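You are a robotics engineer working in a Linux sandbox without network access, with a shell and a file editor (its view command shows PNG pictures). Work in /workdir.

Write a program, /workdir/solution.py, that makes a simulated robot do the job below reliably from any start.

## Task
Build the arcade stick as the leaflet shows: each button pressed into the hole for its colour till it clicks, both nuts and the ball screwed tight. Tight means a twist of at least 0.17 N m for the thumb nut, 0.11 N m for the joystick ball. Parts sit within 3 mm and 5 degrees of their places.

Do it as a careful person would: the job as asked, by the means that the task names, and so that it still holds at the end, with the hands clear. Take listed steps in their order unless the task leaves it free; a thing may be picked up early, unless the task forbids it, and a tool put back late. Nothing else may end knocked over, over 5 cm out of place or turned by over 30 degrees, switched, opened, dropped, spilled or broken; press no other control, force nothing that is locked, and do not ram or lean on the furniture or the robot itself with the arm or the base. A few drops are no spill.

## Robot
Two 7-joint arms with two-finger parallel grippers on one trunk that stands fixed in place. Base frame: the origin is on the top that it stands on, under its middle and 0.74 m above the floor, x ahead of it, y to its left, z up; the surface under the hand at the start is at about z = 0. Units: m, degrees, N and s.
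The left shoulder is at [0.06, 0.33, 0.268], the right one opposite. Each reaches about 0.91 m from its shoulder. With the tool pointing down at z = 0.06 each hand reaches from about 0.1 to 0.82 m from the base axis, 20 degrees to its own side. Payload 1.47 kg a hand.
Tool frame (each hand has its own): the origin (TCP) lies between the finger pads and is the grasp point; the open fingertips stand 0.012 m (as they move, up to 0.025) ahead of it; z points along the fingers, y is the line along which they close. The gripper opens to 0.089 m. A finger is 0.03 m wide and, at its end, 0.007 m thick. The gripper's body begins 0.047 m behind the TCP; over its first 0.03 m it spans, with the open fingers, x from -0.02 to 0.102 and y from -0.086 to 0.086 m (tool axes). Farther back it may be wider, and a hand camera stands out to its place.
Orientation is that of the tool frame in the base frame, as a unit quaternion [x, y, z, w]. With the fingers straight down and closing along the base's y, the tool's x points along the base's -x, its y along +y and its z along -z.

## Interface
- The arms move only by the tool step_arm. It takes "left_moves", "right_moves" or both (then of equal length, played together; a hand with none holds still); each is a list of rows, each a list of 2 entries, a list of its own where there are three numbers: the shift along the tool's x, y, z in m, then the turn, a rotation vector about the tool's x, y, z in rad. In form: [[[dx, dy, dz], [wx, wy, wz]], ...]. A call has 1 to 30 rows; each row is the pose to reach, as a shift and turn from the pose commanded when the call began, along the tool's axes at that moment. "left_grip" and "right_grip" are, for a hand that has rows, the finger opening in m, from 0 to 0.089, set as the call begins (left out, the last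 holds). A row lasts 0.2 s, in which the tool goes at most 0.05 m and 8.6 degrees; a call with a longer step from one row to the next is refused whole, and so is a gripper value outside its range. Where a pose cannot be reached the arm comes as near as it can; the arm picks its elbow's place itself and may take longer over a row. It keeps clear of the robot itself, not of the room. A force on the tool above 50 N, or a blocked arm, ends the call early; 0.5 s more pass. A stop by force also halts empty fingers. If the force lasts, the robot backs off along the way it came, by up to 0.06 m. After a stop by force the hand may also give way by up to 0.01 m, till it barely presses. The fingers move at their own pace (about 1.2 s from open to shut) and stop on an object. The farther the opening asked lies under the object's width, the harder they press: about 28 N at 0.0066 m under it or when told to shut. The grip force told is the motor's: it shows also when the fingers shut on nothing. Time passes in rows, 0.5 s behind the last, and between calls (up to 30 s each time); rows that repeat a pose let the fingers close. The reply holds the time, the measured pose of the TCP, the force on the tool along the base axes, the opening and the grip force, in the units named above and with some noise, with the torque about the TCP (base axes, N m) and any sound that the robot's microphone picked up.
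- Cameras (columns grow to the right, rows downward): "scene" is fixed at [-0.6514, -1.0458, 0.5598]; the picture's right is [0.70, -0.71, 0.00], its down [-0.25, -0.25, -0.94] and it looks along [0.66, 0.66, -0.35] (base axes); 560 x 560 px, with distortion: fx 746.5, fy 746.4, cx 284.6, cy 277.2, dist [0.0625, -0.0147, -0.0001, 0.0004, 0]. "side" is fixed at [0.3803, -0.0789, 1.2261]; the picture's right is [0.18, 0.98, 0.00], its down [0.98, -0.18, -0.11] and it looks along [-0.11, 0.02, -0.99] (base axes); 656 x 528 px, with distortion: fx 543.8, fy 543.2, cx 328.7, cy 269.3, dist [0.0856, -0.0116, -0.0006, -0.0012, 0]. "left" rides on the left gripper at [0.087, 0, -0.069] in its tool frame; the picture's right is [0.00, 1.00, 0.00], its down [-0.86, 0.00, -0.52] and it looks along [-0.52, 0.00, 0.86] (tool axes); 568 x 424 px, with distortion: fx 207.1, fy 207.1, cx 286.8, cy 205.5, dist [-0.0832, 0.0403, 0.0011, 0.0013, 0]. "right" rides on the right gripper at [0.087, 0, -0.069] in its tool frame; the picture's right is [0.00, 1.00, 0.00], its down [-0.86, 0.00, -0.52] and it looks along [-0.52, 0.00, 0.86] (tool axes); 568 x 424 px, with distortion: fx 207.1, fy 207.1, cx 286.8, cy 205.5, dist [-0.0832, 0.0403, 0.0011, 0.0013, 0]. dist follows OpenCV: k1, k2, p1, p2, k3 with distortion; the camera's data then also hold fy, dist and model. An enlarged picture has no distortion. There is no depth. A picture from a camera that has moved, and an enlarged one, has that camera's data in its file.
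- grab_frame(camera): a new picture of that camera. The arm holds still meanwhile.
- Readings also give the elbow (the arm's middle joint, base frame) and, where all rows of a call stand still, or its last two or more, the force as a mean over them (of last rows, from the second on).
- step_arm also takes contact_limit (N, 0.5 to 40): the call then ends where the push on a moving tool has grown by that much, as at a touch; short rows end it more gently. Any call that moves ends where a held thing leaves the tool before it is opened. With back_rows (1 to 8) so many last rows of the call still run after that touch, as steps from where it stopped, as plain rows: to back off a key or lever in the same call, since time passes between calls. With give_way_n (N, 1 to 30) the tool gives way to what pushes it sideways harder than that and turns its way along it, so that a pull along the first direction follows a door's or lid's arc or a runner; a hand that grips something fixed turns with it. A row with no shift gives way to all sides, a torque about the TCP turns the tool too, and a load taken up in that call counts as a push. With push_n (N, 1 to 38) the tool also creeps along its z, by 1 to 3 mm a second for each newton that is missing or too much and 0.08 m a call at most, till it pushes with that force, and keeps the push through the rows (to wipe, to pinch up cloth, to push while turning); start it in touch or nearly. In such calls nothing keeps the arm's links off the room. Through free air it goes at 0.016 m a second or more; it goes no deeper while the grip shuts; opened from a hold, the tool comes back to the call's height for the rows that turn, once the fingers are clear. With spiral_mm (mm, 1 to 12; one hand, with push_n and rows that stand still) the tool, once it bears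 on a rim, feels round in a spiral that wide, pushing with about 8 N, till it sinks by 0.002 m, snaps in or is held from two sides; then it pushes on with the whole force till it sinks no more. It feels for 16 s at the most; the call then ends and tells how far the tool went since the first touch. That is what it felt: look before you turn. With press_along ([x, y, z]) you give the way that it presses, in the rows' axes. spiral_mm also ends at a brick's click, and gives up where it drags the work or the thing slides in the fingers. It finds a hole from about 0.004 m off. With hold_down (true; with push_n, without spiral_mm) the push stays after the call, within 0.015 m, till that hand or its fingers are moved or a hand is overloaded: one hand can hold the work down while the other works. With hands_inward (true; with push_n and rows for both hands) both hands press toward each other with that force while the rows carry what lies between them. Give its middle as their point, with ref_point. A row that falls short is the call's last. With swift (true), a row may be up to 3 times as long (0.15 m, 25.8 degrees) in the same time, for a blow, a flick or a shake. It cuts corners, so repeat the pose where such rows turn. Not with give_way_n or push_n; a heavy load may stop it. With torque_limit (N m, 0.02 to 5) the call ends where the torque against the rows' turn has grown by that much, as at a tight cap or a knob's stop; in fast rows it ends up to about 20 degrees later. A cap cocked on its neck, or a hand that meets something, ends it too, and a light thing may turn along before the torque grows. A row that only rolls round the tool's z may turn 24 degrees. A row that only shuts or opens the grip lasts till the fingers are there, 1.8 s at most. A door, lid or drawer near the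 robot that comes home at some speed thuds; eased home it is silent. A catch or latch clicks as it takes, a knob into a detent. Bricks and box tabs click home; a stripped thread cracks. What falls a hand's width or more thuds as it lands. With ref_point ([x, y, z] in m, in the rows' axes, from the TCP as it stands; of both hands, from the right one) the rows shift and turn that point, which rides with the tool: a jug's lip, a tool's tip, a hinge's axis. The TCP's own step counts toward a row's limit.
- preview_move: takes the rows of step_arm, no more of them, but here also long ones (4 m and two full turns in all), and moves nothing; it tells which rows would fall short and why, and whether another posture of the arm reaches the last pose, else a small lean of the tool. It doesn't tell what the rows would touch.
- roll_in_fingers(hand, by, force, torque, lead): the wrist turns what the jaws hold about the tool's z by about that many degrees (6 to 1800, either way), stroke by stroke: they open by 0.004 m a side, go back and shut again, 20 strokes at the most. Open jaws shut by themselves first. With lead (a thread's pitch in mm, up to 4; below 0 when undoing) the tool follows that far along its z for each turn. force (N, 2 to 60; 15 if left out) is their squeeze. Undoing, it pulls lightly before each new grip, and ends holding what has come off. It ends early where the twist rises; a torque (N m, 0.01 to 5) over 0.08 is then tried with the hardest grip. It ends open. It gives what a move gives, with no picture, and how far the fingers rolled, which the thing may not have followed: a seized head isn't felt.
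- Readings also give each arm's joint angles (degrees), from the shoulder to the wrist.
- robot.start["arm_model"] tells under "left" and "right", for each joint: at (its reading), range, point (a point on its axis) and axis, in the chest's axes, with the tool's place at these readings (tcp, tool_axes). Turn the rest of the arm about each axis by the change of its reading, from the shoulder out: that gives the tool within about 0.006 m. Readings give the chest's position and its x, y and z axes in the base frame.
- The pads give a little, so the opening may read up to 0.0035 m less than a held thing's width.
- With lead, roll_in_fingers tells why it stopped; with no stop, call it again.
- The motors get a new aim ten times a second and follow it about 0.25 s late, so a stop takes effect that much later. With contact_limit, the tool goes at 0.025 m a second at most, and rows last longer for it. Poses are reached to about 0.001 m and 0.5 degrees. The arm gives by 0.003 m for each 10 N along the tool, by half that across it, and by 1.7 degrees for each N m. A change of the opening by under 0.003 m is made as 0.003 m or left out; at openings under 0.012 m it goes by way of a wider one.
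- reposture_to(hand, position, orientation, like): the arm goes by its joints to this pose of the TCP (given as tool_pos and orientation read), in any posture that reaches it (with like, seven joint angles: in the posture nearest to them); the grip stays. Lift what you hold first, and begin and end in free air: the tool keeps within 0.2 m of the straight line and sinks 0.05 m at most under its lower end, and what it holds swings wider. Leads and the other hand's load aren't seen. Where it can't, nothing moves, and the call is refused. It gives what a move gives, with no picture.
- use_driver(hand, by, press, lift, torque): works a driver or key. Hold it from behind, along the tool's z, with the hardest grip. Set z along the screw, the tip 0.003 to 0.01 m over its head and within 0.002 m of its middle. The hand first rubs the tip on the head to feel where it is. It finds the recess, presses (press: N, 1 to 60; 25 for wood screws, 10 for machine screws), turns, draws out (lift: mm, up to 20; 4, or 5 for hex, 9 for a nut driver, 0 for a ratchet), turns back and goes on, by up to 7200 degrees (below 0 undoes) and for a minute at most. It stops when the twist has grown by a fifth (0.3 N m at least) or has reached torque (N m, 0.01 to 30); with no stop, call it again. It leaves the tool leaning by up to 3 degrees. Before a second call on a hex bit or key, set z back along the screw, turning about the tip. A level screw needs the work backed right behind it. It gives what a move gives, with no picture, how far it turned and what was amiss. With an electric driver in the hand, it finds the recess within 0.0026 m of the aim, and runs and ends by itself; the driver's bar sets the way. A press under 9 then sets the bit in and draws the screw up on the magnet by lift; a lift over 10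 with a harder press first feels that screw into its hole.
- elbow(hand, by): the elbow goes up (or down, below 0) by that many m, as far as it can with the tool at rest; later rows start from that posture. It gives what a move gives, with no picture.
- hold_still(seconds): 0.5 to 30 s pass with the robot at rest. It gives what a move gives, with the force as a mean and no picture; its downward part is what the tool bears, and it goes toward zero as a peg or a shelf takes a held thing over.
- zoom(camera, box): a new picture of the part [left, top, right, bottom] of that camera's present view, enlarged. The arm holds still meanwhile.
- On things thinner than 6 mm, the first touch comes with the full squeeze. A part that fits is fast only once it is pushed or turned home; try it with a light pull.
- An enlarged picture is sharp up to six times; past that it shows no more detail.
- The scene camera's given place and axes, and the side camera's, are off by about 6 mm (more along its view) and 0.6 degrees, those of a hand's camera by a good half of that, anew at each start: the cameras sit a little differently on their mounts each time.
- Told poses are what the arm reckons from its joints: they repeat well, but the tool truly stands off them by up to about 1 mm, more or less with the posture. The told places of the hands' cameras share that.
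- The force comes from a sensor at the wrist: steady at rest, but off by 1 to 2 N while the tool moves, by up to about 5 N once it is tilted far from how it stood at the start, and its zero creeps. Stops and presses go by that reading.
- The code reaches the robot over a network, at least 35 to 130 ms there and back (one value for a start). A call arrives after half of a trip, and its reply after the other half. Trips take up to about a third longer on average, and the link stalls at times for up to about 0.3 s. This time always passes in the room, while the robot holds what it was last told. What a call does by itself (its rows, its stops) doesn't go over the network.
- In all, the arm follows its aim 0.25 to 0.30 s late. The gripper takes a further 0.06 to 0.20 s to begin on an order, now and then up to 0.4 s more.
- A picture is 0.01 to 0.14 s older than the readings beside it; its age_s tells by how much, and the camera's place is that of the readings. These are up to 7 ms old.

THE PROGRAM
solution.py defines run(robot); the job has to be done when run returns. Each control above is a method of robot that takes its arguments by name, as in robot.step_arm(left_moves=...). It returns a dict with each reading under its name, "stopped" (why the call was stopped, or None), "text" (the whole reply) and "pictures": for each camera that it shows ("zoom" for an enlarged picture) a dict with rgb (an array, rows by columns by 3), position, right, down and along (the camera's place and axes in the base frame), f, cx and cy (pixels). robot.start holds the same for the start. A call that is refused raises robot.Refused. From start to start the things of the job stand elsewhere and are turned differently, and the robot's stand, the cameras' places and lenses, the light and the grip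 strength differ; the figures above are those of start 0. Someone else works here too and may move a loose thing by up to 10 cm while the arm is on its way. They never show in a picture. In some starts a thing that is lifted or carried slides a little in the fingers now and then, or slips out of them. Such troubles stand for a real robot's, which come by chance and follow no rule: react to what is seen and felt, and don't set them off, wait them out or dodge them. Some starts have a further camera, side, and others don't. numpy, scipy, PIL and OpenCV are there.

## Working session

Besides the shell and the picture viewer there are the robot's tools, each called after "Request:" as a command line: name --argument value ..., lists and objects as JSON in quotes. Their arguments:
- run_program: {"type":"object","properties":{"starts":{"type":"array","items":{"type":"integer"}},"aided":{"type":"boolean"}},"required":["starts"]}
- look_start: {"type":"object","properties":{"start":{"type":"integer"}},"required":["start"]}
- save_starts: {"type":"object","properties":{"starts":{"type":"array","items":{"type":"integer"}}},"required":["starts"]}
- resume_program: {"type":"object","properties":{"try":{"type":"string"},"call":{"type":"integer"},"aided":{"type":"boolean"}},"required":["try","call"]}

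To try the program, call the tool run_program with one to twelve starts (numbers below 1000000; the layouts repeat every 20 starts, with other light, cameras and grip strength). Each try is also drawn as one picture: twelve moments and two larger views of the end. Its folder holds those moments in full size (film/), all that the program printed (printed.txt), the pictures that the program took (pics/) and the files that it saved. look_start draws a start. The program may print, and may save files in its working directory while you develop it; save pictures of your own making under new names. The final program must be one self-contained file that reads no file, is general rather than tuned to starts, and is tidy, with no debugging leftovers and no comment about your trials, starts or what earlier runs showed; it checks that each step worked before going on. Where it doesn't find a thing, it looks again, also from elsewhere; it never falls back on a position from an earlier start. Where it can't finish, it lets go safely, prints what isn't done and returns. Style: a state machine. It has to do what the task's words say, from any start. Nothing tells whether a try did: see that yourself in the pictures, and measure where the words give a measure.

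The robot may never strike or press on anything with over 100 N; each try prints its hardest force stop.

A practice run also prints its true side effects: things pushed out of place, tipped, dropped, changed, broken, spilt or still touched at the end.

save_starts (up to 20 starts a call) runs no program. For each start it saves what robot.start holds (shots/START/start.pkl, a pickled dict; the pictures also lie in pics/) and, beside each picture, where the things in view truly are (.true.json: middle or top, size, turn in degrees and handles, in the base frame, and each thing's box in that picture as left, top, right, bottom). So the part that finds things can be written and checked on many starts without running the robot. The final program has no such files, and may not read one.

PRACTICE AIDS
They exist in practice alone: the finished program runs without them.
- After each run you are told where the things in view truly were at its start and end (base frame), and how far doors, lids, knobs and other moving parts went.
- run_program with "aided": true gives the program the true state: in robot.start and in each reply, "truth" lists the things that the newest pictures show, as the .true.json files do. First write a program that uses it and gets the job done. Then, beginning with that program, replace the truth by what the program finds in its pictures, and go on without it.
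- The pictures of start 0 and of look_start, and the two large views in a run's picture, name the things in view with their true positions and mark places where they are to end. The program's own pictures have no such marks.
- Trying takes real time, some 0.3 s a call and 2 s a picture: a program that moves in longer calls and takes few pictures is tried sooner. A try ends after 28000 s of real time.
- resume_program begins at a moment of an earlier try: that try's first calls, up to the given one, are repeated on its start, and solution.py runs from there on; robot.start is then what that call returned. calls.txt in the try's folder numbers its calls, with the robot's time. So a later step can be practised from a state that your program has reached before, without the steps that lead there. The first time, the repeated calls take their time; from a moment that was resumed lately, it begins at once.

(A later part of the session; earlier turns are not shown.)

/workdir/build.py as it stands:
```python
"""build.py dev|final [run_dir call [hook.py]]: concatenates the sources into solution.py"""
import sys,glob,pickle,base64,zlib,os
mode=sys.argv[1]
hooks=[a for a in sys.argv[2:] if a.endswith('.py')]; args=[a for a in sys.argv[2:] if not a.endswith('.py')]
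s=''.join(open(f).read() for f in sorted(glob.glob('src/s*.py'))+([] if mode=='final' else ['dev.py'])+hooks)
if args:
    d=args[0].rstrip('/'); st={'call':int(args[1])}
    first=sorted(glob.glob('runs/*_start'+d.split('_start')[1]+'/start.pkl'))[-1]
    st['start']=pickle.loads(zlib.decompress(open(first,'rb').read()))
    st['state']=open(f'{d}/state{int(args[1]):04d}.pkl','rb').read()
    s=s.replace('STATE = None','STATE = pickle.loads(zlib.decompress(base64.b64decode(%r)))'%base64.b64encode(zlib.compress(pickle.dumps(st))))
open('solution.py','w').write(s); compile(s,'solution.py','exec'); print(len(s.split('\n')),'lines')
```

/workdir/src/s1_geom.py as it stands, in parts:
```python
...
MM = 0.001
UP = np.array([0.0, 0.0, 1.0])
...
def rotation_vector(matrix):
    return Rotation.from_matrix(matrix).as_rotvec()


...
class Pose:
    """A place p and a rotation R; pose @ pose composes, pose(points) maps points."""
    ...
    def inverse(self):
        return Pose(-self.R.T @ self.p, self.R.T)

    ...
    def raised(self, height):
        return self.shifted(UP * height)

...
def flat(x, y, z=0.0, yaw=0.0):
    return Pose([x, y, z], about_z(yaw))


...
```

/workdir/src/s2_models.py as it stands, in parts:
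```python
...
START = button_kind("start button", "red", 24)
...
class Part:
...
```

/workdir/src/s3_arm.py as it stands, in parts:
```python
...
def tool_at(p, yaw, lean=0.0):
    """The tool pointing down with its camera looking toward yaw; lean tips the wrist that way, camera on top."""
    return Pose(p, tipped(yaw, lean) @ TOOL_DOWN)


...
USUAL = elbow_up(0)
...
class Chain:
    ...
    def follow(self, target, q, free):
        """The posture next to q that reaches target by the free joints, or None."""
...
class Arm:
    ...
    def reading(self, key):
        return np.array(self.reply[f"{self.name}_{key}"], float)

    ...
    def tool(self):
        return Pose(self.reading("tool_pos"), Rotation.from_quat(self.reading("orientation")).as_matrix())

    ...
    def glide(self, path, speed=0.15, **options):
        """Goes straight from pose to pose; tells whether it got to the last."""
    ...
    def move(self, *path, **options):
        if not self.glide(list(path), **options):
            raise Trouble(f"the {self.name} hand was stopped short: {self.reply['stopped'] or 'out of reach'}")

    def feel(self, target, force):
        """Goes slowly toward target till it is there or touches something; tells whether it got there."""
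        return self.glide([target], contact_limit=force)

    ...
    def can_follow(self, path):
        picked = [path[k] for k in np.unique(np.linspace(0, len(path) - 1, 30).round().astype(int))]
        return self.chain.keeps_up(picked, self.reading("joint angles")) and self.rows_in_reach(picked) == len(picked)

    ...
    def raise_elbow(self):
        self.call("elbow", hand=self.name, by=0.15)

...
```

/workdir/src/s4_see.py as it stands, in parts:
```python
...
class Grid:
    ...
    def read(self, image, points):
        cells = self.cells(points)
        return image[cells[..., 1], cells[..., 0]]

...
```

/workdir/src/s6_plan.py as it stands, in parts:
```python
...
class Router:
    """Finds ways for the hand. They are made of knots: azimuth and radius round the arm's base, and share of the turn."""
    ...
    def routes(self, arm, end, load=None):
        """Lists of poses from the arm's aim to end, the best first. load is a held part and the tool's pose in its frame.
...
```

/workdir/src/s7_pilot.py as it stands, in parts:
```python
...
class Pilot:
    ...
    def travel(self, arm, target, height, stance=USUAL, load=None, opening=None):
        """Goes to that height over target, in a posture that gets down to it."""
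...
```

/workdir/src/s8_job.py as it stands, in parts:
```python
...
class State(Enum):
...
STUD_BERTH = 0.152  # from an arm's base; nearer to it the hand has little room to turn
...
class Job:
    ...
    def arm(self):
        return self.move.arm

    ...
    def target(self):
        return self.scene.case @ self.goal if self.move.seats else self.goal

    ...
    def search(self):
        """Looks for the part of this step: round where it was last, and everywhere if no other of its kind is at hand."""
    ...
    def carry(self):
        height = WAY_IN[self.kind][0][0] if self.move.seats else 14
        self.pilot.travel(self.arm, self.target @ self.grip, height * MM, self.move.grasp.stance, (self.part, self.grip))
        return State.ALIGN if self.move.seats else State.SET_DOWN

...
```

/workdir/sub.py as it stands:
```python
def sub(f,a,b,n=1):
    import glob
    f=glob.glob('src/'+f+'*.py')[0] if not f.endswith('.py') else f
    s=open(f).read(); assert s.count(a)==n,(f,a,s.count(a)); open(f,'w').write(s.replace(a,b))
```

```bash
cd /workdir && python3 - <<'E'
import glob,re
for d in sorted(glob.glob('runs/039_start10[35]')+glob.glob('runs/039_start110')+glob.glob('runs/039_start97')+glob.glob('runs/045_*')):
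    L=open(d+'/log.txt').read().split('\n'); n=0; what=''
    for i,l in enumerate(L):
        if l.startswith('== APPROACH'): what=re.sub(r' +',' ',l[12:]); what=re.sub(r'after #\d+ |cost \S+ seats |swing \S+ |stance \S+ |tilt 0.0|\.\d','',what)
        if l.startswith('== CARRY'):
            j=i+1
            while not L[j].startswith('=='): j+=1
            if any(' repo' in x for x in L[i:j]) and not any('TROUBLE' in x for x in L[i:j]):
                q0=[x for x in L[:i] if ' q ' in x][-1].split(' q ')[1].split()[0]; q1=[x for x in L[i:j] if ' q ' in x][-1].split(' q ')[1].split()[0]
                why=[re.search(r'\(row (\d+: [^;(]*)',x)[1] for x in L[i:j] if 'fall short' in x]
                print(d[5:],l.split()[-1],what,'|',q0,'->',q1,why)
E
```

```text
039_start103 #102 board left True from [460 528. 7] yaw 108 tilt 8 to [247 160 11. ] yaw -89  | -28,18,-1,125,8,45,74 -> 41,-22,1,172,2,31,-50 ["27: the arm would meet the robot's body", "26: the arm would meet the robot's body", "25: the arm would meet the robot's body"]
039_start103 #132 joystick left True from [393 165 -2] yaw 82  to [239 284 8] yaw -89  | 26,1,0,149,-0,30,-71 -> 45,-60,-50,181,-50,59,135 ['27: joint 2, 7 at its end ', '24: joint 2, 7 at its end ', '23: joint 2, 7 at its end ']
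039_start103 #696 purple button right True from [ 26 -110 -1] yaw -135  to [228 175 29] yaw -164  | 96,-30,4,177,4,33,52 -> 69,20,3,112,-1,48,57 ['23: joint 1 at its end ', "4: the arm would meet the robot's body", "4: the arm would meet the robot's body"]
039_start103 #730 orange button right True from [ 187 -196. -0] yaw 90  to [228 137 29] yaw -89  | 83,-62,-59,181,-60,62,174 -> 69,14,2,121,-0,45,-20 ['22: joint 1 at its end ', '23: joint 1 at its end ', "24: the arm would meet the robot's body"]
039_start103 #824 sleeve left True from [460 155 -1] yaw 30  to [237 283 44] yaw -59  | 23,12,0,136,0,32,-126 -> 14,-63,0,177,0,66,135 ['20: joint 2, 7 at its end ', '20: joint 2, 7 at its end ', '18: joint 2, 7 at its end ']
039_start103 #873 washer left True from [ 406 -175 20] yaw 120  to [240 284 50] yaw -44  | 34,-64,-24,177,-24,66,168 -> 59,12,1,139,-1,30,2 ["27: the arm would meet the robot's body", "25: the arm would meet the robot's body", "26: the arm would meet the robot's body"]
039_start103 #927 washer left True from [265 14 -0] yaw 90  to [240 284 50] yaw -74  | 55,6,2,148,-0,25,-33 -> 14,-60,-0,179,-0,62,120 ['27: joint 2, 7 at its end ', '24: joint 2, 7 at its end ', '23: joint 2, 7 at its end ']
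039_start105 #592 teal button right False from [ 128 -238 -1] yaw -150  to [ 410. -100. 0.] yaw -90  | 88,-84,-75,180,-63,92,58 -> 39,14,0,129,-16,47,-39 []
039_start105 #789 sleeve right True from [ 502 -369 -1] yaw 45  to [236 -19 44] yaw -120  | -5,13,0,134,0,33,130 -> 58,-13,2,148,1,45,1 ["27: the arm would meet the robot's body", "25: the arm would meet the robot's body", "27: the arm would meet the robot's body"]
039_start110 #119 joystick left True from [410 209 -3] yaw 52  to [242 285 8] yaw -90  | 19,1,-0,150,0,30,-110 -> 40,-55,-43,181,-44,54,131 ['25: joint 2, 7 at its end ', '24: joint 2, 7 at its end ', '22: joint 2, 7 at its end ']
039_start110 #491 white button right True from [ 104 -156. -0] yaw 120  to [264 142 29] yaw -104  | 114,-69,-64,181,-64,69,174 -> 65,18,2,116,-1,47,-8 ['28: joint 1 at its end ', '20: joint 1 at its end ', '27: joint 1 at its end ']
039_start110 #651 orange button right True from [ 234 -242 -1] yaw 60  to [220 143 29] yaw -89  | 49,-45,-36,181,-37,44,169 -> 70,15,1,120,-0,45,-19 ["25: the arm would meet the robot's body", "25: the arm would meet the robot's body", "22: the arm would meet the robot's body"]
039_start110 #742 sleeve left True from [ 467 -100 -1] yaw 45  to [231 291 44] yaw -60  | 45,36,2,98,-2,46,-87 -> 12,-66,1,178,1,68,132 ['21: joint 2, 7 at its end ', '21: joint 2, 7 at its end ', '21: joint 2, 7 at its end ']
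039_start110 #772 washer left True from [ 381 -169 17. ] yaw 45  to [229 290 51] yaw -60  | 58,36,-1,98,0,46,-78 -> 12,-66,1,180,1,65,132 ['20: joint 2, 7 at its end ', '21: joint 2, 7 at its end ', '21: joint 2, 7 at its end ']
039_start97 #124 board left True from [508 457 11. ] yaw 178 tilt 8 to [298 110 11. ] yaw -90  | -12,14,-1,132,-15,31,88 -> 43,-7,-1,158,1,29,-139 ["20: the arm would meet the robot's body", "21: the arm would meet the robot's body", "20: the arm would meet the robot's body"]
039_start97 #750 white button right True from [ 595 -101 1] yaw 90  to [269 46 28] yaw -89  | 23,34,-0,99,0,47,113 -> 53,4,8,135,-0,42,-29 ["29: the arm would meet the robot's body", "27: the arm would meet the robot's body", "24: the arm would meet the robot's body"]
039_start97 #848 ball right True from [ 589 -167. -3] yaw 135  to [285 231 78] yaw -29  | 17,31,1,108,-1,41,63 -> 66,32,3,91,-2,57,-81 ["27: the arm would meet the robot's body", "22: the arm would meet the robot's body", "25: the arm would meet the robot's body"]
045_start111 #130 board right True from [417 -19 12] yaw 97 tilt 0 to [ 261 -241. 10] yaw -89  | 39,17,2,128,-2,35,-56 -> 23,-31,1,178,1,34,112 ['27: joint 2, 7 at its end ', '25: joint 2, 7 at its end ', '26: joint 2, 7 at its end ']
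045_start111 #620 orange button right True from [ 505 -335 -1] yaw 15  to [ 265 -187 29] yaw -149  | -2,12,2,134,-1,34,165 -> 35,-35,-0,169,-0,45,5 ["27: the arm would meet the robot's body", "24: the arm would meet the robot's body", "25: the arm would meet the robot's body"]
045_start111 #656 teal button right True from [ 20 -624 -0] yaw 45  to [ 280 -225 29] yaw -89  | -94,-13,-3,164,-2,29,39 -> 26,-37,-0,170,-0,46,-65 ["24: the arm would meet the robot's body", "23: the arm would meet the robot's body", "23: the arm would meet the robot's body"]
045_start111 #984 orange button right False from [ 435 -298 12] yaw -90 tilt 83 to [ 270. -620. 0.] yaw 30  | 24,12,-4,138,-35,46,-40 -> -25,22,-2,130,-46,70,156 ['21: joint 7 at its end ', '20: joint 7 at its end ', '20: joint 7 at its end ']
045_start111 #1251 ball right True from [ 552 -419. -4] yaw 75  to [ 245. -121 78] yaw -45  | -11,23,0,121,-0,36,95 -> 49,-30,-0,163,-0,47,-86 ["24: the arm would meet the robot's body", "23: the arm would meet the robot's body", "22: the arm would meet the robot's body"]
```

```bash
cd /workdir && python3 - <<'E'
from sub import sub
sub('s8','''            arm.feel(scene.case @ flat(0, min(STUD_BERTH - radius, 30 * MM), 0) @ wall.tool, 30)
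''','''            moved = scene.case @ flat(0, min(STUD_BERTH - radius, 30 * MM), 0) @ wall.tool
            arm.glide([arm.aim.raised(5 * MM), moved.raised(5 * MM), moved], contact_limit=35)
''')
sub('s8','''        tool = self.part.pose @ grasp.tool
        if not arm.feel(tool, 6)''','''        tool, load = self.part.pose @ grasp.tool, arm.reading("ft_force")[2]
        if not arm.feel(tool, 6)''')
sub('s8','''        load = arm.reading("ft_force")[2]
        if not arm.feel(arm.aim.raised((7''','''        if not arm.feel(arm.aim.raised((7''')
sub('s6','(tool.tilt < 165 or turn > 25)','(tool.tilt < 165 or not -140 < turn < 25)')
sub('s7','''    def withdraw(self''','''    def follow_in_stages(self, arm, target, height, load):
        """As follow. A long turn swings the elbow aside, so it is raised again on the way."""
        for _ in range(4):
            path = self.router.routes(arm, target.raised(height), load)[0]
            stage = path[:max(len(path) // 3, 2)]
            if not arm.can_follow(stage):
                return False
            arm.move(*stage, speed=0.125)
            arm.raise_elbow()
            if self.follow(arm, target, height, load):
                return True
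        return False

    def withdraw(self''')
sub('s7','''        if load is not None and self.follow(arm, target, height, load):
            return
''','''        if load is not None and (self.follow(arm, target, height, load)
                                 or stance == USUAL and self.follow_in_stages(arm, target, height, load)):
            return
''')
E
cat > h1.py <<'E'

def HOOK(job):
    job.carry()
    job.state = State.DONE
E
python3 build.py dev runs/045_start111 620 h1.py
```

```text
2548 lines
```

Request:
resume_program --try "runs/045_start111" --call 620

```text
start 111: the program ran to its end; ended at 1694 s after 9 calls; force stops 0; side effects: ak button0 is still touched; picture: runs/046_start111/film.png
truly, at the start (base frame, m): circuit board middle [0.416, -0.02, 0.019], turned 97.0 degrees; joystick unit middle [0.443, -0.178, 0.039], turned -157.0 degrees; button panel middle [0.244, 0.136, 0.026], turned -100.0 degrees; shaft sleeve middle [0.275, -0.375, 0.015], turned 135.0 degrees; dust washer middle [0.408, -0.541, 0.019], turned -87.0 degrees; thumb nut middle [0.154, -0.449, 0.007], turned 43.0 degrees; thumb nut middle [0.309, -0.466, 0.007], turned -104.0 degrees; orange arcade button middle [0.503, -0.334, 0.015], turned 92.0 degrees; teal arcade button middle [0.221, -0.426, 0.015], turned -52.0 degrees; white arcade button middle [0.426, -0.71, 0.015], turned -38.0 degrees; purple arcade button middle [0.292, -0.677, 0.015], turned 111.0 degrees; teal arcade button middle [0.024, -0.625, 0.015], turned -64.0 degrees; purple arcade button middle [0.094, -0.151, 0.015], turned 65.0 degrees; orange arcade button middle [0.191, -0.693, 0.015], turned -34.0 degrees; white arcade button middle [0.072, -0.487, 0.015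], turned -54.0 degrees; start button middle [0.524, -0.537, 0.015], turned 21.0 degrees
truly, at the end (base frame, m): circuit board middle [0.26, -0.241, 0.018], turned -90.0 degrees; joystick unit middle [0.252, -0.115, 0.047], turned -180.0 degrees; button panel middle [0.259, -0.202, 0.048], turned -90.0 degrees; shaft sleeve middle [0.275, -0.375, 0.015], turned 135.0 degrees; dust washer middle [0.408, -0.541, 0.019], turned -87.0 degrees; thumb nut middle [0.198, -0.323, 0.062], turned -70.0 degrees; thumb nut middle [0.321, -0.079, 0.057], turned 33.0 degrees; orange arcade button middle [0.273, -0.194, 0.069], turned -71.0 degrees; teal arcade button middle [0.221, -0.426, 0.015], turned -52.0 degrees; white arcade button middle [0.426, -0.71, 0.015], turned -38.0 degrees; purple arcade button middle [0.292, -0.677, 0.015], turned 111.0 degrees; teal arcade button middle [0.024, -0.625, 0.015], turned -64.0 degrees; purple arcade button middle [0.094, -0.151, 0.015], turned 65.0 degrees; orange arcade button middle [0.427, -0.208, 0.015], turned 133.0 degrees; white arcade button middle [0.072, -0.487, 0.015], turned -54.0 degrees; start button middle [0.311, -0.166, 0.046], turned 81.0 degrees
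^^^^^^^^^^^^^^^^^^^^^^^^^^^^^^^^^^^^^^^^^^^^^^^^^^^^^^^^^^^^^^^^^^^^^^^^^^^^^^^^^^^^^^^^^^^^^^
  File "solution.py", line 1759, in travel
    or stance == USUAL and self.follow_in_stages(arm, target, height, load)):
                           ~~~~~~~~~~~~~~~~~~~~~^^^^^^^^^^^^^^^^^^^^^^^^^^^
  File "solution.py", line 1716, in follow_in_stages
    if self.follow(arm, target, height, load):
       ~~~~~~~~~~~^^^^^^^^^^^^^^^^^^^^^^^^^^^
  File "solution.py", line 1703, in follow
    arm.move(*path, speed=0.2 if load is None else 0.125)
    ~~~~~~~~^^^^^^^^^^^^^^^^^^^^^^^^^^^^^^^^^^^^^^^^^^^^^
  File "solution.py", line 946, in move
    raise Trouble(f"the {self.name} hand was stopped short: {self.reply['stopped'] or 'out of reach'}")
<run_path>.Trouble: the right hand was stopped short: stopped in row 10 (right hand): the held thing left the tool; the commanded pose is now the measured one

calls 629 time 1694s cpu 3s hues ['orange', 'teal', 'grey', 'purple', 'teal', 'purple', 'orange', 'grey']
```

```bash
cd /workdir && head -12 runs/046_start111/log.txt | cut -c1-220; cat > h1.py <<'E'

def HOOK(job):
    """Carries with an empty hand, to see how the stages go."""
    cases = [('left', (460, 528, 35, 108), (247, 160, 40, -89)), ('left', (393, 165, 50, 82), (239, 284, 75, -89)), ('right', (26, -110, 50, -135), (228, 175, 80, -164)),
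             ('right', (187, -196, 50, 90), (228, 137, 80, -89)), ('left', (460, 155, 40, 30), (237, 283, 85, -59)), ('right', (502, -369, 40, 45), (236, -19, 85, -120)),
             ('left', (381, -169, 45, 45), (229, 290, 76, -60)), ('right', (589, -167, 40, 135), (285, 231, 115, -29)), ('right', (20, -624, 50, 45), (280, -225, 80, -89)),
             ('right', (552, -419, 40, 75), (245, -121, 115, -45)), ('right', (104, -156, 50, 120), (264, 142, 80, -104))]
    part = Part(START, Pose())
    for name, a, b in cases:
        arm = job.arms[name == 'right']
        A, B = (tool_at(np.array(c[:3]) * MM + UP * 0.06, c[3]) for c in (a, b))
        try:
            job.pilot.travel(arm, A, 0.0, opening=0.024)
            q0 = arm.reading('joint angles'); n = LOG.n
            job.router_lifted = Router.lifted
            Router.lifted = lambda self, poses, *k: poses
            load = (part, tool_at(UP * 0.05, 0))
            ok = 'direct' if job.pilot.follow(arm, B, 0.01, load) else 'stages' if job.pilot.follow_in_stages(arm, B, 0.01, load) else 'FAIL'
            Router.lifted = job.router_lifted
            print('RES', name, a, ok, LOG.n - n, q0.round(), arm.reading('joint angles').round())
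        except Trouble as e: print('RES', name, a, e)
    job.state = State.DONE
E
python3 build.py dev runs/044_start111 102 h1.py
```

```text
== CARRY after #620 
#621 prev r right hand would fall short: row 27, 28, 29, 30 (row 27: the arm would meet the robot's body; short by 0.007 m and 143.0 degrees; another posture of the arm reaches the last pose)
#622 prev r right hand would fall short: row 24, 25, 26, 27, 28 (row 24: the arm would meet the robot's body; short by 0.004 m and 147.0 degrees; another posture of the arm reaches the last pose)
#623 prev r right hand would fall short: row 25, 26, 27, 28, 29, 30 (row 25: the arm would meet the robot's body; short by 0.004 m and 147.0 degrees; another posture of the arm reaches the last pose)
#624 prev r
#625 1684s step r  p 418.0,-287.8,88.4 q 2,-7,5,150,1,36,112 F 0,0,0 w 24.4/28 
#626 1686s elbo r by=0.15 p 417.9,-288.0,88.4 q 2,-7,5,150,1,36,112 F 0,1,0 w 24.4/28 right hand out of reach, approached as far as the arm can: row 1
#627 prev r
#628 1691s step r  p 341.9,-187.5,116.9 q 19,-20,8,157,4,43,40 F 0,0,0 w 24.4/27 
#629 1694s step r  p 267.9,-184.3,110.2 q 32,-35,3,169,3,46,3 F 0,1,1 w 0.0/15 stopped in row 10 (right hand): the held thing left the tool
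!! TROUBLE carry the right hand was stopped short: stopped in row 10 (right hand): the held thing left the tool; the commanded pose is now the measured one
Traceback (most recent call last):
2566 lines
```

Request:
resume_program --try "runs/044_start111" --call 102

```text
start 111: the program ran to its end; ended at 354 s after 150 calls; force stops 0; side effects: none; picture: runs/047_start111/film.png
truly, at the start (base frame, m): circuit board middle [0.416, -0.02, 0.019], turned 97.0 degrees; joystick unit middle [0.443, -0.178, 0.039], turned -157.0 degrees; button panel middle [0.244, 0.136, 0.026], turned -100.0 degrees; shaft sleeve middle [0.275, -0.375, 0.015], turned 135.0 degrees; dust washer middle [0.408, -0.541, 0.019], turned -87.0 degrees; thumb nut middle [0.154, -0.449, 0.007], turned 43.0 degrees; thumb nut middle [0.309, -0.466, 0.007], turned -104.0 degrees; orange arcade button middle [0.503, -0.334, 0.015], turned 92.0 degrees; teal arcade button middle [0.221, -0.426, 0.015], turned -52.0 degrees; white arcade button middle [0.426, -0.71, 0.015], turned -38.0 degrees; purple arcade button middle [0.292, -0.677, 0.015], turned 111.0 degrees; teal arcade button middle [0.024, -0.625, 0.015], turned -64.0 degrees; purple arcade button middle [0.094, -0.151, 0.015], turned 65.0 degrees; orange arcade button middle [0.191, -0.693, 0.015], turned -34.0 degrees; white arcade button middle [0.072, -0.487, 0.015], turned -54.0 degrees; start button middle [0.524, -0.537, 0.015], turned 21.0 degrees
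truly, at the end (base frame, m): circuit board middle [0.416, -0.02, 0.019], turned 97.0 degrees; joystick unit middle [0.443, -0.178, 0.039], turned -157.0 degrees; button panel middle [0.244, 0.136, 0.026], turned -100.0 degrees; shaft sleeve middle [0.275, -0.375, 0.015], turned 135.0 degrees; dust washer middle [0.408, -0.541, 0.019], turned -87.0 degrees; thumb nut middle [0.154, -0.449, 0.007], turned 43.0 degrees; thumb nut middle [0.309, -0.466, 0.007], turned -104.0 degrees; orange arcade button middle [0.503, -0.334, 0.015], turned 92.0 degrees; teal arcade button middle [0.221, -0.426, 0.015], turned -52.0 degrees; white arcade button middle [0.426, -0.71, 0.015], turned -38.0 degrees; purple arcade button middle [0.292, -0.677, 0.015], turned 111.0 degrees; teal arcade button middle [0.024, -0.625, 0.015], turned -64.0 degrees; purple arcade button middle [0.094, -0.151, 0.015], turned 65.0 degrees; orange arcade button middle [0.191, -0.693, 0.015], turned -34.0 degrees; white arcade button middle [0.072, -0.487, 0.015], turned -54.0 degrees; start button middle [0.524, -0.537, 0.015], turned 21.0 degrees
RES left (460, 528, 35, 108) direct 4 [-21.   7.  -5. 132.   1.  40. -99.] [  5. -44.  43. 167.  35.  54. 107.]
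RES left (393, 165, 50, 82) stages 9 [ 26.  -8.   0. 147.  -0.  41. -72.] [ -5. -66.  21. 174.  20.  72.  88.]
RES right (26, -110, 50, -135) direct 3 [ 96. -44.   3. 174.   3.  51.  52.] [ 77.  17.  -6. 109.   2.  55.  54.]
RES right (187, -196, 50, 90) stages 9 [ 45. -60.   2. 180.   2.  60. 135.] [ 83.  10. -13. 118.   3.  52. -23.]
RES left (460, 155, 40, 30) stages 9 [  24.    5.   -1.  134.    0.   41. -126.] [-12. -70.  27. 172.  26.  77. 113.]
RES right (502, -369, 40, 45) stages 9 [ -8.   6.   3. 132.  -0.  42. 130.] [ 58. -16.   3. 146.   1.  50.   0.]
RES left (381, -169, 45, 45) stages 9 [ 57.  31.   0.  95.   0.  54. -78.] [ 12. -68.   1. 176.   1.  72. 132.]
RES right (589, -167, 40, 135) stages 9 [ 15.  24.   2. 107.  -1.  49.  63.] [ 45.  31.  30.  86. -17.  68. -73.]
RES right (20, -624, 50, 45) stages 9 [-95. -23.  -3. 161.  -2.  42.  39.] [ 10. -45.  16. 166.  13.  59. -76.]
RES right (552, -419, 40, 75) stages 15 [-13.  16.   3. 120.  -1.  45.  96.] [ 41. -37.   7. 156.   5.  60. -91.]
RES right (104, -156, 50, 120) direct 3 [ 74. -63.   4. 180.   4.  62. 134.] [ 87.  14. -22. 114.   6.  53. -14.]
calls 252 time 354s cpu 9s hues ['orange', 'teal', 'grey', 'purple', 'teal', 'purple', 'orange', 'grey']
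```

```bash
cd /workdir && python3 - <<'E'
from sub import sub
sub('s3','''        steps = [self.aim.inverse() @ pose for pose in poses]
        return {f"{self.name}_moves": [[step.p.tolist(), rotation_vector(step.R).tolist()] for step in steps]}
''','''        """The poses as steps from the aim; a turn runs on past 180 degrees."""
        rows, last = [], np.zeros(3)
        for pose in poses:
            step = self.aim.inverse() @ pose
            turn = rotation_vector(step.R)
            axis = turn / max(np.linalg.norm(turn), 1e-9)
            last = turn + 2 * np.pi * round((last - turn) @ axis / (2 * np.pi)) * axis
            rows.append([step.p.tolist(), last.tolist()])
        return {f"{self.name}_moves": rows}
''')
E
python3 build.py dev runs/044_start111 102 h1.py
```

```text
2573 lines
```

Request:
resume_program --try "runs/044_start111" --call 102

```text
start 111: the program ran to its end; ended at 330 s after 99 calls; force stops 0; side effects: none; picture: runs/048_start111/film.png
truly, at the start (base frame, m): circuit board middle [0.416, -0.02, 0.019], turned 97.0 degrees; joystick unit middle [0.443, -0.178, 0.039], turned -157.0 degrees; button panel middle [0.244, 0.136, 0.026], turned -100.0 degrees; shaft sleeve middle [0.275, -0.375, 0.015], turned 135.0 degrees; dust washer middle [0.408, -0.541, 0.019], turned -87.0 degrees; thumb nut middle [0.154, -0.449, 0.007], turned 43.0 degrees; thumb nut middle [0.309, -0.466, 0.007], turned -104.0 degrees; orange arcade button middle [0.503, -0.334, 0.015], turned 92.0 degrees; teal arcade button middle [0.221, -0.426, 0.015], turned -52.0 degrees; white arcade button middle [0.426, -0.71, 0.015], turned -38.0 degrees; purple arcade button middle [0.292, -0.677, 0.015], turned 111.0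 degrees; teal arcade button middle [0.024, -0.625, 0.015], turned -64.0 degrees; purple arcade button middle [0.094, -0.151, 0.015], turned 65.0 degrees; orange arcade button middle [0.191, -0.693, 0.015], turned -34.0 degrees; white arcade button middle [0.072, -0.487, 0.015], turned -54.0 degrees; start button middle [0.524, -0.537, 0.015], turned 21.0 degrees
truly, at the end (base frame, m): circuit board middle [0.416, -0.02, 0.019], turned 97.0 degrees; joystick unit middle [0.443, -0.178, 0.039], turned -157.0 degrees; button panel middle [0.244, 0.136, 0.026], turned -100.0 degrees; shaft sleeve middle [0.275, -0.375, 0.015], turned 135.0 degrees; dust washer middle [0.408, -0.541, 0.019], turned -87.0 degrees; thumb nut middle [0.154, -0.449, 0.007], turned 43.0 degrees; thumb nut middle [0.309, -0.466, 0.007], turned -104.0 degrees; orange arcade button middle [0.503, -0.334, 0.015], turned 92.0 degrees; teal arcade button middle [0.221, -0.426, 0.015], turned -52.0 degrees; white arcade button middle [0.426, -0.71, 0.015], turned -38.0 degrees; purple arcade button middle [0.292, -0.677, 0.015], turned 111.0 degrees; teal arcade button middle [0.024, -0.625, 0.015], turned -64.0 degrees; purple arcade button middle [0.094, -0.151, 0.015], turned 65.0 degrees; orange arcade button middle [0.191, -0.693, 0.015], turned -34.0 degrees; white arcade button middle [0.072, -0.487, 0.015], turned -54.0 degrees; start button middle [0.524, -0.537, 0.015], turned 21.0 degrees
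RES left (460, 528, 35, 108) direct 4 [-24.   7.  -3. 132.   1.  40. -99.] [  5. -44.  43. 167.  36.  54. 106.]
RES left (393, 165, 50, 82) direct 3 [ 26.  -8.   0. 147.  -0.  41. -72.] [ -5. -66.  21. 174.  20.  72.  88.]
RES right (26, -110, 50, -135) direct 3 [ 96. -44.   4. 174.   4.  51.  51.] [ 74.  17.  -3. 109.   1.  54.  55.]
RES right (187, -196, 50, 90) direct 3 [ 46. -60.   1. 180.   1.  60. 136.] [ 80.  10. -10. 118.   2.  52. -22.]
RES left (460, 155, 40, 30) direct 4 [  24.    5.   -1.  134.   -0.   41. -126.] [-12. -70.  27. 172.  26.  77. 113.]
RES right (502, -369, 40, 45) direct 3 [ -8.   6.   3. 133.  -0.  41. 130.] [ 58. -16.   3. 146.   1.  50.  -0.]
RES left (381, -169, 45, 45) direct 4 [ 58.  31.  -0.  95.   0.  54. -78.] [ 12. -68.   1. 176.   1.  72. 132.]
RES right (589, -167, 40, 135) direct 3 [ 16.  24.   1. 107.  -1.  49.  63.] [ 44.  32.  31.  85. -17.  68. -72.]
RES right (20, -624, 50, 45) direct 3 [-94. -23.  -4. 161.  -2.  42.  38.] [ 10. -45.  16. 166.  14.  58. -77.]
RES right (552, -419, 40, 75) direct 4 [-12.  15.   2. 120.  -1.  44.  95.] [ 41. -37.   7. 156.   5.  60. -91.]
RES right (104, -156, 50, 120) direct 3 [ 73. -63.   4. 181.   4.  62. 133.] [ 87.  14. -22. 114.   7.  53. -14.]
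calls 201 time 330s cpu 4s hues ['orange', 'teal', 'grey', 'purple', 'teal', 'purple', 'orange', 'grey']
```

```bash
cd /workdir && python3 - <<'E'
from sub import sub
s=open('src/s7_pilot.py').read()
a=s.index('    def follow_in_stages('); b=s.index('    def withdraw(')
open('src/s7_pilot.py','w').write(s[:a]+s[b:])
sub('s7','''        if load is not None and (self.follow(arm, target, height, load)
                                 or stance == USUAL and self.follow_in_stages(arm, target, height, load)):
''','''        if load is not None and self.follow(arm, target, height, load):
''')
E
for r in 108 103; do n=$(grep -n "== APPROACH.*washer" runs/039_start$r/log.txt | head -1 | cut -d: -f1); m=$(grep -n "== APPROACH.*ball" runs/039_start$r/log.txt | head -1 | cut -d: -f1); echo "--- $r"; sed -n "${n},${m}p" runs/039_start$r/log.txt | grep -E "^==|^!!|fit measure_grip|fit check|lim=|push_n|add washer" | grep -v -E "== (CHOOSE|LOCATE|PICK|CARRY|SEARCH)" | sed -E 's/ q [-0-9,]+//; s/stopped in row [0-9]+ \([a-z]+ hand\): //; s/ +/ /g' | cut -c1-170 | head -75; done
```

```text
--- 108
== APPROACH after #801 washer right cost 5.5 seats True swing 0.0 from [ 439.5 -176.3 19.4] yaw -150.0 tilt 0.0 to [286.5 235.7 50.6] yaw -105.0 tilt 0.0
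#812 1225s step r lim=8 p 439.2,-175.2,76.3 F 0,0,-0 w 58.0/0 
#814 1228s step r lim=6 p 438.6,-175.2,41.1 F 0,0,0 w 58.0/0 
#816 1230s step r lim=12 p 439.5,-175.2,48.3 F -0,0,-0 w 36.4/28 
>> fit measure_grip washer [ 440.1 -175.2 25.6] yaw -149.9 tilt 0.1 moved [-0.6 0.3 0.4] sup 0.97 n 63
>> fit measure_grip washer [ 440. -175.3 25.4] yaw -149.9 tilt 0.3 moved [-0.4 0.3 0.2] sup 0.97 n 63
== ALIGN after #820 
>> fit measure_grip washer [286.5 235.5 92.5] yaw -104.8 tilt 0.2 moved [ 0. -0.2 0.1] sup 0.92 n 60
>> fit measure_grip washer [286.4 235.2 92.2] yaw -104.8 tilt 0.7 moved [ 0.3 -0.2 -0.2] sup 0.92 n 60
>> fit measure_grip washer [287.8 236.8 78.2] yaw -104.8 tilt 0.2 moved [ 0. 0.2 -0.1] sup 0.94 n 58
>> fit measure_grip washer [287.7 236.5 77.9] yaw -104.8 tilt 0.7 moved [ 0.3 0.2 -0.4] sup 0.95 n 58
== INSERT after #828 
#829 1245s step r lim=5 p 287.5,236.8,97.4 F 0,0,-0 w 36.1/28 TOUCH
#830 1263s step r push_n=8 spiral_mm=2.5 p 287.3,236.5,93.6 F 3,1,10 w 35.3/28 the right tool went since the first touch: [-0.0008, -0.0002, -0.0008]
!! TROUBLE insert the washer stands 20.9 mm over its seat
== RECOVER after #831 foot [-0.4 -1.1 20.9]
#832 1265s step r lim=8 p 284.3,235.3,111.1 F 1,3,-0 w 35.3/28 
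== ALIGN after #832 
>> fit measure_grip washer [287.6 236.7 93.9] yaw -105.1 tilt 0.4 moved [-1.2 -0.2 2.3] sup 0.22 n 13
>> fit measure_grip washer [286.7 234.1 91.6] yaw -105.0 tilt 29.4 moved [ 1.6 -0.4 0. ] sup 0.65 n 40
>> fit measure_grip washer [288.3 237.9 81.2] yaw -104.9 tilt 28.7 moved [ 7.2 0.1 -0.4] sup 0.37 n 22
>> fit measure_grip washer [287.6 234.6 76.9] yaw -104.8 tilt 9.3 moved [ 0.8 0.3 -0.8] sup 0.82 n 51
== INSERT after #840 
#841 1273s step r lim=5 p 284.2,223.4,78.9 F 0,-0,1 w 35.3/28 TOUCH
#842 1290s step r push_n=8 spiral_mm=2.5 p 286.0,229.1,79.2 F -2,-5,2 w 34.7/28 the right tool went since the first touch: [0.0023, 0.004, 0.0004]
!! TROUBLE insert the washer stands 9.2 mm over its seat
== RECOVER after #843 foot [-5. 0.3 9.2]
#844 1294s step r lim=8 p 286.5,231.0,112.7 F -2,-2,-1 w 34.7/28 
== ALIGN after #844 
>> fit measure_grip washer [289.6 243.8 105.2] yaw -104.9 tilt 38.3 moved [ 1.3 -0.2 1.1] sup 0.10 n 6
>> fit measure_grip washer [287.6 236. 94.7] yaw -105.0 tilt 5.7 moved [ 0.5 -0.2 1.3] sup 0.82 n 51
>> fit measure_grip washer [288.6 241. 81.6] yaw -104.3 tilt 32.8 moved [ 7.5 -0.7 -1.2] sup 0.37 n 22
>> fit measure_grip washer [288.6 237.6 77. ] yaw -104.4 tilt 2.7 moved [ 0.3 0.2 -1.1] sup 0.70 n 42
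== INSERT after #852 
#853 1300s step r lim=5 p 285.8,228.3,94.9 F 0,0,-0 w 34.7/28 TOUCH
#854 1317s step r push_n=8 spiral_mm=2.5 p 284.6,230.2,93.6 F 0,-1,8 w 34.7/28 the right tool went since the first touch: [-0.001, 0.0001, -0.0005]
!! TROUBLE insert the washer stands 23.7 mm over its seat
== RECOVER after #855 foot [-2.8 -1. 23.7]
#856 1320s step r lim=8 p 283.6,228.1,108.6 F 0,-0,-0 w 34.7/28 
== SET_DOWN after #859 
#860 1327s step r lim=4 p 303.5,-87.6,29.1 F 0,-1,1 w 34.7/28 TOUCH
>> add washer [312.1 -80.7 -0.8] yaw 0.0 tilt 0.0
== APPROACH after #868 washer left cost 4.3 seats True swing 0.0 from [312.1 -80.7 -0.8] yaw 105.0 tilt 0.0 to [288. 237.4 50.3] yaw 164.9 tilt 0.0
#876 1350s step l lim=8 p 310.3,-80.0,57.7 F -0,1,-0 w 57.7/0 
#878 1352s step l lim=6 p 310.6,-80.0,23.4 F -1,1,-1 w 57.7/0 
#880 1355s step l lim=12 p 310.2,-80.0,30.7 F -0,1,-1 w 37.5/28 
>> fit measure_grip washer [309.4 -79.9 6.9] yaw 105.2 tilt 0.0 moved [ 0.3 0.7 -0.8] sup 0.85 n 61
>> fit measure_grip washer [309.3 -79.5 6.3] yaw 105.2 tilt 0.7 moved [ 0.8 0.7 -1.3] sup 0.92 n 66
== ALIGN after #884 
>> fit measure_grip washer [287.1 237.4 92. ] yaw 164.6 tilt 0.1 moved [ 0.7 0.2 -0.6] sup 0.89 n 62
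>> fit measure_grip washer [286.7 237.5 91.5] yaw 164.6 tilt 0.7 moved [ 1.1 0.2 -1.1] sup 0.90 n 63
>> fit measure_grip washer [287.1 237.5 78.8] yaw 164.6 tilt 0.1 moved [ 0.1 -0.1 0.2] sup 0.86 n 59
>> fit measure_grip washer [286.7 237.6 78.3] yaw 164.6 tilt 0.7 moved [ 0.5 -0.1 -0.2] sup 0.87 n 60
== INSERT after #892 
#893 1368s step l lim=5 p 290.4,237.1,102.3 F 0,1,5 w 5.3/27 TOUCH
!! TROUBLE insert the washer has left the fingers
== RECOVER after #893 foot [-2. 0.3 27.3]
>> add washer [286.6 237.4 50.5] yaw 0.0 tilt 0.0
== APPROACH after #902 ball right cost 1.5 seats True swing 0.0 from [ 529.2 -159.9 -4.8] yaw 165.0 tilt 0.0 to [287.3 237.5 78.8] yaw -30.2 tilt 0.0
--- 103
== APPROACH after #840 washer left cost 6.9 seats True swing 0.0 from [ 406.4 -175.1 20.1] yaw 120.0 tilt 0.0 to [240.5 284.1 50.6] yaw -44.4 tilt 0.0
#849 1287s step l lim=8 p 402.5,-175.0,76.3 F -1,-0,1 w 58.0/0 
#851 1290s step l lim=6 p 402.9,-175.1,41.5 F -1,-0,1 w 58.0/0 
#853 1292s step l lim=12 p 402.9,-175.0,48.7 F -1,-0,1 w 36.4/27 
>> fit measure_grip washer [ 402.5 -175.8 25.8] yaw 120.1 tilt 0.0 moved [-0.5 0.7 0.2] sup 0.87 n 58
>> fit measure_grip washer [ 402.2 -175.2 25. ] yaw 120.1 tilt 1.0 moved [ 0.2 0.7 -0.7] sup 0.91 n 61
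== ALIGN after #857 
>> fit measure_grip washer [239.9 284.9 92.9] yaw -44.3 tilt 0.3 moved [-1. -0.3 0.1] sup 0.85 n 57
>> fit measure_grip washer [240.4 284.5 92.3] yaw -44.3 tilt 0.8 moved [-0.4 -0.3 -0.5] sup 0.82 n 53
>> fit measure_grip washer [240.3 284. 78.4] yaw -44.3 tilt 0.3 moved [ 0.2 -0.1 -0. ] sup 0.91 n 58
>> fit measure_grip washer [240.7 283.7 77.9] yaw -44.3 tilt 0.6 moved [ 0.7 -0.1 -0.6] sup 0.94 n 60
== INSERT after #865 
#866 1309s step l lim=5 p 240.9,283.0,98.0 F -0,-0,1 w 36.0/26 TOUCH
#867 1326s step l push_n=8 spiral_mm=2.5 p 241.0,284.0,93.6 F 2,-5,8 w 35.2/24 the left tool went since the first touch: [-0.0015, 0.0014, -0.0009]
!! TROUBLE insert the washer stands 20.3 mm over its seat
== RECOVER after #868 foot [-1.6 0.6 20.3]
#869 1329s step l lim=8 p 238.0,285.0,113.8 F -1,-0,1 w 35.2/24 
== ALIGN after #869 
>> fit measure_grip washer [242.3 283.6 93.7] yaw -44.5 tilt 0.1 moved [1.8 0.7 0.7] sup 0.22 n 14
>> fit measure_grip washer [242.4 283.1 93.5] yaw -44.5 tilt 11.2 moved [2.3 0.5 0.4] sup 0.30 n 18
!! TROUBLE align the washer doesn't sit in the fingers as it should
== RECOVER after #872 foot [-0.1 0.2 42.4]
#873 1332s step l lim=8 p 241.5,283.5,122.1 F -0,-0,1 w 35.2/23 
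== SET_DOWN after #881 
#882 1343s step l lim=4 p 269.6,-39.0,29.3 F -0,-0,1 w 35.2/23 TOUCH
>> add washer [269.6 -40.8 -0.8] yaw 0.0 tilt 0.0
== APPROACH after #891 washer left cost 5.8 seats True swing 0.0 from [269.6 -40.8 -0.8] yaw 120.0 tilt 0.0 to [240.4 284.2 50.7] yaw -74.3 tilt 0.0
#898 1360s step l lim=8 p 269.2,-40.3,58.5 F -0,-0,1 w 58.0/0 
#900 1363s step l lim=6 p 269.6,-40.6,23.1 F -0,-0,1 w 58.0/0 
#902 1366s step l lim=12 p 269.5,-40.5,29.8 F -1,-0,1 w 35.2/27 
>> fit measure_grip washer [268.8 -40.9 5.4] yaw 119.8 tilt 0.1 moved [-0. 0.8 -1.3] sup 0.92 n 57
>> fit measure_grip washer [268.7 -40.7 5.2] yaw 119.8 tilt 0.3 moved [ 0.2 0.8 -1.5] sup 0.92 n 57
!! TROUBLE carry the left hand was stopped short: the held thing left the tool; the commanded pose is now the measured one
== RECOVER after #905 foot [225.4 -57.4 14. ]
>> add washer [265.6 14.4 -0.5] yaw 0.0 tilt 0.0
== APPROACH after #915 washer left cost 5.8 seats True swing 0.0 from [265.6 14.4 -0.5] yaw 90.0 tilt 0.0 to [240.4 284.2 50.7] yaw -74.3 tilt 0.0
#922 1387s step l lim=8 p 265.8,14.4,58.4 F -0,-1,1 w 58.0/0 
#924 1389s step l lim=6 p 265.5,15.1,23.5 F -1,-1,1 w 58.0/0 
#926 1392s step l lim=12 p 265.8,14.6,30.1 F -1,-0,1 w 38.1/27 
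>> fit measure_grip washer [264.8 14.7 6.5] yaw 90.0 tilt 0.1 moved [ 0.2 0.9 -0.6] sup 0.90 n 65
>> fit measure_grip washer [264.8 15.4 5.7] yaw 90.0 tilt 0.9 moved [ 0.8 0.9 -1.3] sup 0.93 n 67
== ALIGN after #935 
>> fit measure_grip washer [239.5 284.3 92.1] yaw -74.2 tilt 0.3 moved [-0.2 -0.9 -0.6] sup 0.88 n 63
>> fit measure_grip washer [239.6 283.8 91.5] yaw -74.1 tilt 1.3 moved [ 0.4 -0.9 -1.2] sup 0.88 n 63
!! TROUBLE align the left hand was stopped short: the held thing left the tool; the commanded pose is now the measured one
== RECOVER after #939 foot [-0.1 0.9 40.2]
>> add washer [262.6 293.4 50.1] yaw 0.0 tilt 0.0
== APPROACH after #947 washer left cost 8.5 seats True swing 0.0 from [262.6 293.4 50.1] yaw 165.0 tilt 0.0 to [240.1 284.2 50.7] yaw -74.3 tilt 0.0
#956 1425s step l lim=8 p 262.9,293.9,108.8 F -1,-1,1 w 58.0/0 
#958 1428s step l lim=6 p 262.7,293.9,73.9 F -1,-0,1 w 58.0/0 
#960 1430s step l lim=12 p 263.4,293.9,80.1 F -0,-0,1 w 37.2/28 
>> fit measure_grip washer [263.5 293.5 56.5] yaw 165.1 tilt 0.1 moved [-0.2 0.3 -0.5] sup 0.90 n 60
>> fit measure_grip washer [263.1 293.6 56.1] yaw 165.1 tilt 0.6 moved [ 0.2 0.3 -1. ] sup 0.90 n 60
== ALIGN after #963 
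>> fit measure_grip washer [239.9 284.5 91.8] yaw -74.3 tilt 0.4 moved [-0.4 0.1 -0.8] sup 0.83 n 57
>> fit measure_grip washer [240.1 283.9 91.2] yaw -74.3 tilt 1.3 moved [ 0.2 0.1 -1.5] sup 0.81 n 56
>> fit measure_grip washer [240.4 284.4 79.4] yaw -74.3 tilt 0.2 moved [ 0.1 -0.1 0.3] sup 0.90 n 60
>> fit measure_grip washer [240.5 284. 78.9] yaw -74.3 tilt 1.0 moved [ 0.6 -0.1 -0.2] sup 0.90 n 60
== INSERT after #971 
#972 1443s step l lim=5 p 240.5,283.5,100.0 F -0,-0,1 w 37.2/28 TOUCH
#973 1460s step l push_n=8 spiral_mm=2.5 p 238.4,283.4,95.5 F 2,4,8 w 13.6/28 the left tool went since the first touch: [-0.0033, -0.0001, -0.0042]
!! TROUBLE insert the washer has left the fingers
== RECOVER after #974 foot [-0.9 -2.2 20.8]
>> add washer [237.6 282.5 50.9] yaw 0.0 tilt 0.0
== APPROACH after #983 ball right cost 3.8 seats False swing 0.0 from [ 594.2 -141.9 -4.6] yaw 150.0 tilt 0.0 to [270. -40. 0.] yaw -134.3 tilt 0.0
```

```bash
cd /workdir && for r in 105 103 110; do n=$(grep -n "TROUBLE.*white button doesn" runs/039_start$r/log.txt | head -1 | cut -d: -f1); sed -n "$((n-24)),$((n+8))p" runs/039_start$r/log.txt | grep -E "^==|^!!|fit |lim=|grip=" | sed -E 's/ q [-0-9,]+//; s/ +/ /g' | cut -c1-170; echo; done; grep -B14 "TROUBLE approach" runs/039_start110/log.txt | cut -c1-220
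```

```text
== CHOOSE after #723 
== APPROACH after #723 white button right cost 6.9 seats False swing 0.0 from [ -9.6 -424.3 -1.1] yaw 90.0 tilt 0.0 to [ 290. -340. 0.] yaw 164.1 tilt 0.0
#726 1506s step r grip=0.053 p 243.9,-145.9,200.4 F -0,-1,-1 w 53.3/0 
== LOCATE after #729 
>> fit locate white button [ -9.7 -426.8 -0.9] yaw 90.0 tilt 0.0 moved [-2.5 0.2 0.3] sup 0.91 n 75
#734 1517s step r lim=8 p -9.9,-435.3,72.5 F -0,-0,-1 w 53.3/0 
>> fit locate white button [ -9.7 -426.6 -1. ] yaw 90.0 tilt 0.0 moved [ 0.2 0. -0.2] sup 0.80 n 138
== PICK after #735 
#736 1519s step r lim=6 p -9.7,-435.3,36.9 F -0,-0,-1 w 53.3/0 
#737 1521s step r grip=0.0 p -9.6,-435.3,36.9 F -0,-0,-0 w 33.1/28 
#738 1522s step r lim=12 p -9.5,-435.0,43.3 F -0,-0,-1 w 33.1/28 
>> fit measure_grip white button [ -9.9 -426.1 6.2] yaw 90.1 tilt 0.3 moved [0.1 0.5 0.7] sup 0.35 n 22
>> fit measure_grip white button [ -9.9 -425.1 6. ] yaw 90.1 tilt 1.6 moved [1.1 0.5 0.5] sup 0.35 n 22
!! TROUBLE pick the white button doesn't sit in the fingers as it should
== RECOVER after #739 foot [264.3 164.9 5.5]
#740 1524s step r lim=8 p -9.8,-435.1,49.5 F 0,-0,-1 w 33.1/28 
== CARRY after #740 
== SET_DOWN after #743 
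#744 1534s step r lim=4 p 296.0,-346.1,36.7 F -1,-2,-1 w 33.1/27 stopped in row 2 (right hand): TOUCH

>> fit check orange button [228.3 138.5 30.8] yaw -89.2 tilt 0.0 moved [-1.1 0.1 1.8] sup 0.82 n 46
== CHOOSE after #752 
== APPROACH after #752 white button right cost 6.6 seats False swing 0.0 from [ 105.1 -239.8 0.3] yaw -120.0 tilt 0.0 to [170. -40. 0.] yaw -179.2 tilt 0.0
#755 1147s step r grip=0.053 p 200.4,60.8,199.6 F 0,-0,-0 w 53.2/0 
== LOCATE after #758 
>> fit locate white button [ 101.8 -236.9 -1.4] yaw -120.0 tilt 0.0 moved [-0.9 -4.3 -1.7] sup 0.90 n 73
#762 1156s step r lim=8 p 106.2,-229.6,71.5 F -0,-0,0 w 53.2/0 
>> fit locate white button [ 102.2 -236.5 -0.7] yaw -120.0 tilt 0.0 moved [-0.5 0.1 0.7] sup 0.63 n 108
== PICK after #763 
#764 1158s step r lim=6 p 106.6,-229.1,36.9 F -0,-0,0 w 53.2/0 
#765 1160s step r grip=0.0 p 106.6,-229.1,37.0 F -0,-0,0 w 33.2/28 
#766 1161s step r lim=12 p 106.7,-229.0,43.8 F -0,-0,-0 w 33.2/28 
>> fit measure_grip white button [ 102.5 -236.1 6.9] yaw -119.8 tilt 0.2 moved [-0.4 0. 1. ] sup 0.16 n 10
>> fit measure_grip white button [ 100.8 -239. 5.7] yaw -119.8 tilt 9.6 moved [ 3. -0. -0.3] sup 0.27 n 25
!! TROUBLE pick the white button doesn't sit in the fingers as it should
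== RECOVER after #767 foot [ 70.6 195.5 5.9]
#768 1163s step r lim=8 p 106.5,-229.2,50.4 F 0,-0,-0 w 33.2/28 
== CARRY after #768 
== SET_DOWN after #771 
#772 1171s step r lim=4 p 177.4,-44.7,37.3 F -0,-0,1 w 33.2/28 stopped in row 2 (right hand): TOUCH

#677 1114s step l grip=0.053 p 257.9,654.7,330.0 F -0,-0,0 w 53.2/0 
== LOCATE after #680 
>> fit locate white button [ 88. 218.9 -0.3] yaw 60.0 tilt 0.0 moved [1.4 1.3 1. ] sup 0.84 n 69
#686 1126s step l lim=8 p 83.9,211.2,72.5 F -0,-0,0 w 53.2/0 
>> fit locate white button [ 88.2 218.9 -0.5] yaw 60.0 tilt 0.0 moved [ 0.2 -0.2 -0.2] sup 0.68 n 117
== PICK after #687 
#688 1129s step l lim=6 p 83.5,211.6,37.1 F -0,-0,0 w 53.2/0 
#689 1131s step l grip=0.0 p 83.4,211.6,37.1 F -0,-0,1 w 33.2/28 
#690 1132s step l lim=12 p 83.3,211.1,44.6 F -0,-0,-0 w 33.2/28 
>> fit measure_grip white button [ 87.6 218.8 10. ] yaw 59.8 tilt 0.2 moved [-0. 0.3 3.2] sup 0.14 n 9
>> fit measure_grip white button [ 86.4 215.3 10.1] yaw 59.8 tilt 5.3 moved [-3.6 -0.4 3.3] sup 0.26 n 19
!! TROUBLE pick the white button doesn't sit in the fingers as it should
== RECOVER after #691 foot [ 90.3 -43.6 6.8]
#692 1134s step l lim=8 p 83.4,211.4,50.6 F -0,-1,-0 w 33.2/28 
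== CARRY after #692 
== SET_DOWN after #694 
#695 1140s step l lim=4 p 61.3,119.1,37.0 F -0,-1,1 w 33.2/28 stopped in row 2 (left hand): TOUCH
#696 1141s step l grip=0.0402 p 61.3,119.1,36.9 F -0,-1,0 w 39.7/0 

== INSERT after #131 
#132 169s step l lim=5 p 241.4,285.4,50.4 q 48,-57,-58,180,-58,57,139 F 0,0,0 w 54.0/28 stopped in row 2 (left hand): TOUCH
== CHECK after #132 foot [-0.7  0.2  0.1]
#133 170s step l grip=0.066 p 241.4,285.4,50.4 q 48,-57,-58,180,-58,57,139 F 0,0,-0 w 66.4/0 
#134 172s step l  p 241.0,285.2,130.6 q 51,-74,-41,174,-40,79,137 F 0,0,0 w 66.4/0 
#135 zoom l
>>  fit check joystick [241.6 285.9   8.7] yaw -90.3 tilt 0.0 moved [-0.3 -0.1  0.4] sup 0.83 n 75
== CHOOSE after #135 
== APPROACH after #135 panel left cost 5.1 seats True swing -60 from [193.4 526.8  28.5] yaw -92.4 tilt 0.0 to [249.1 200.5  50.3] yaw -90.4 tilt 0.0
#136 prev l
#137 175s step l  p 312.5,267.9,200.3 q 64,-58,-42,155,-35,78,137 F -0,0,0 w 66.4/0 
#138 177s step l grip=0.0365 p 312.4,268.0,200.2 q 64,-58,-42,155,-35,78,137 F -0,0,0 w 36.5/0 
#139 reposture_to left REFUSED it found no way there; nothing moved
#140 reposture_to left REFUSED it found no way there; nothing moved
!! TROUBLE approach the left arm finds no way to its place
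```

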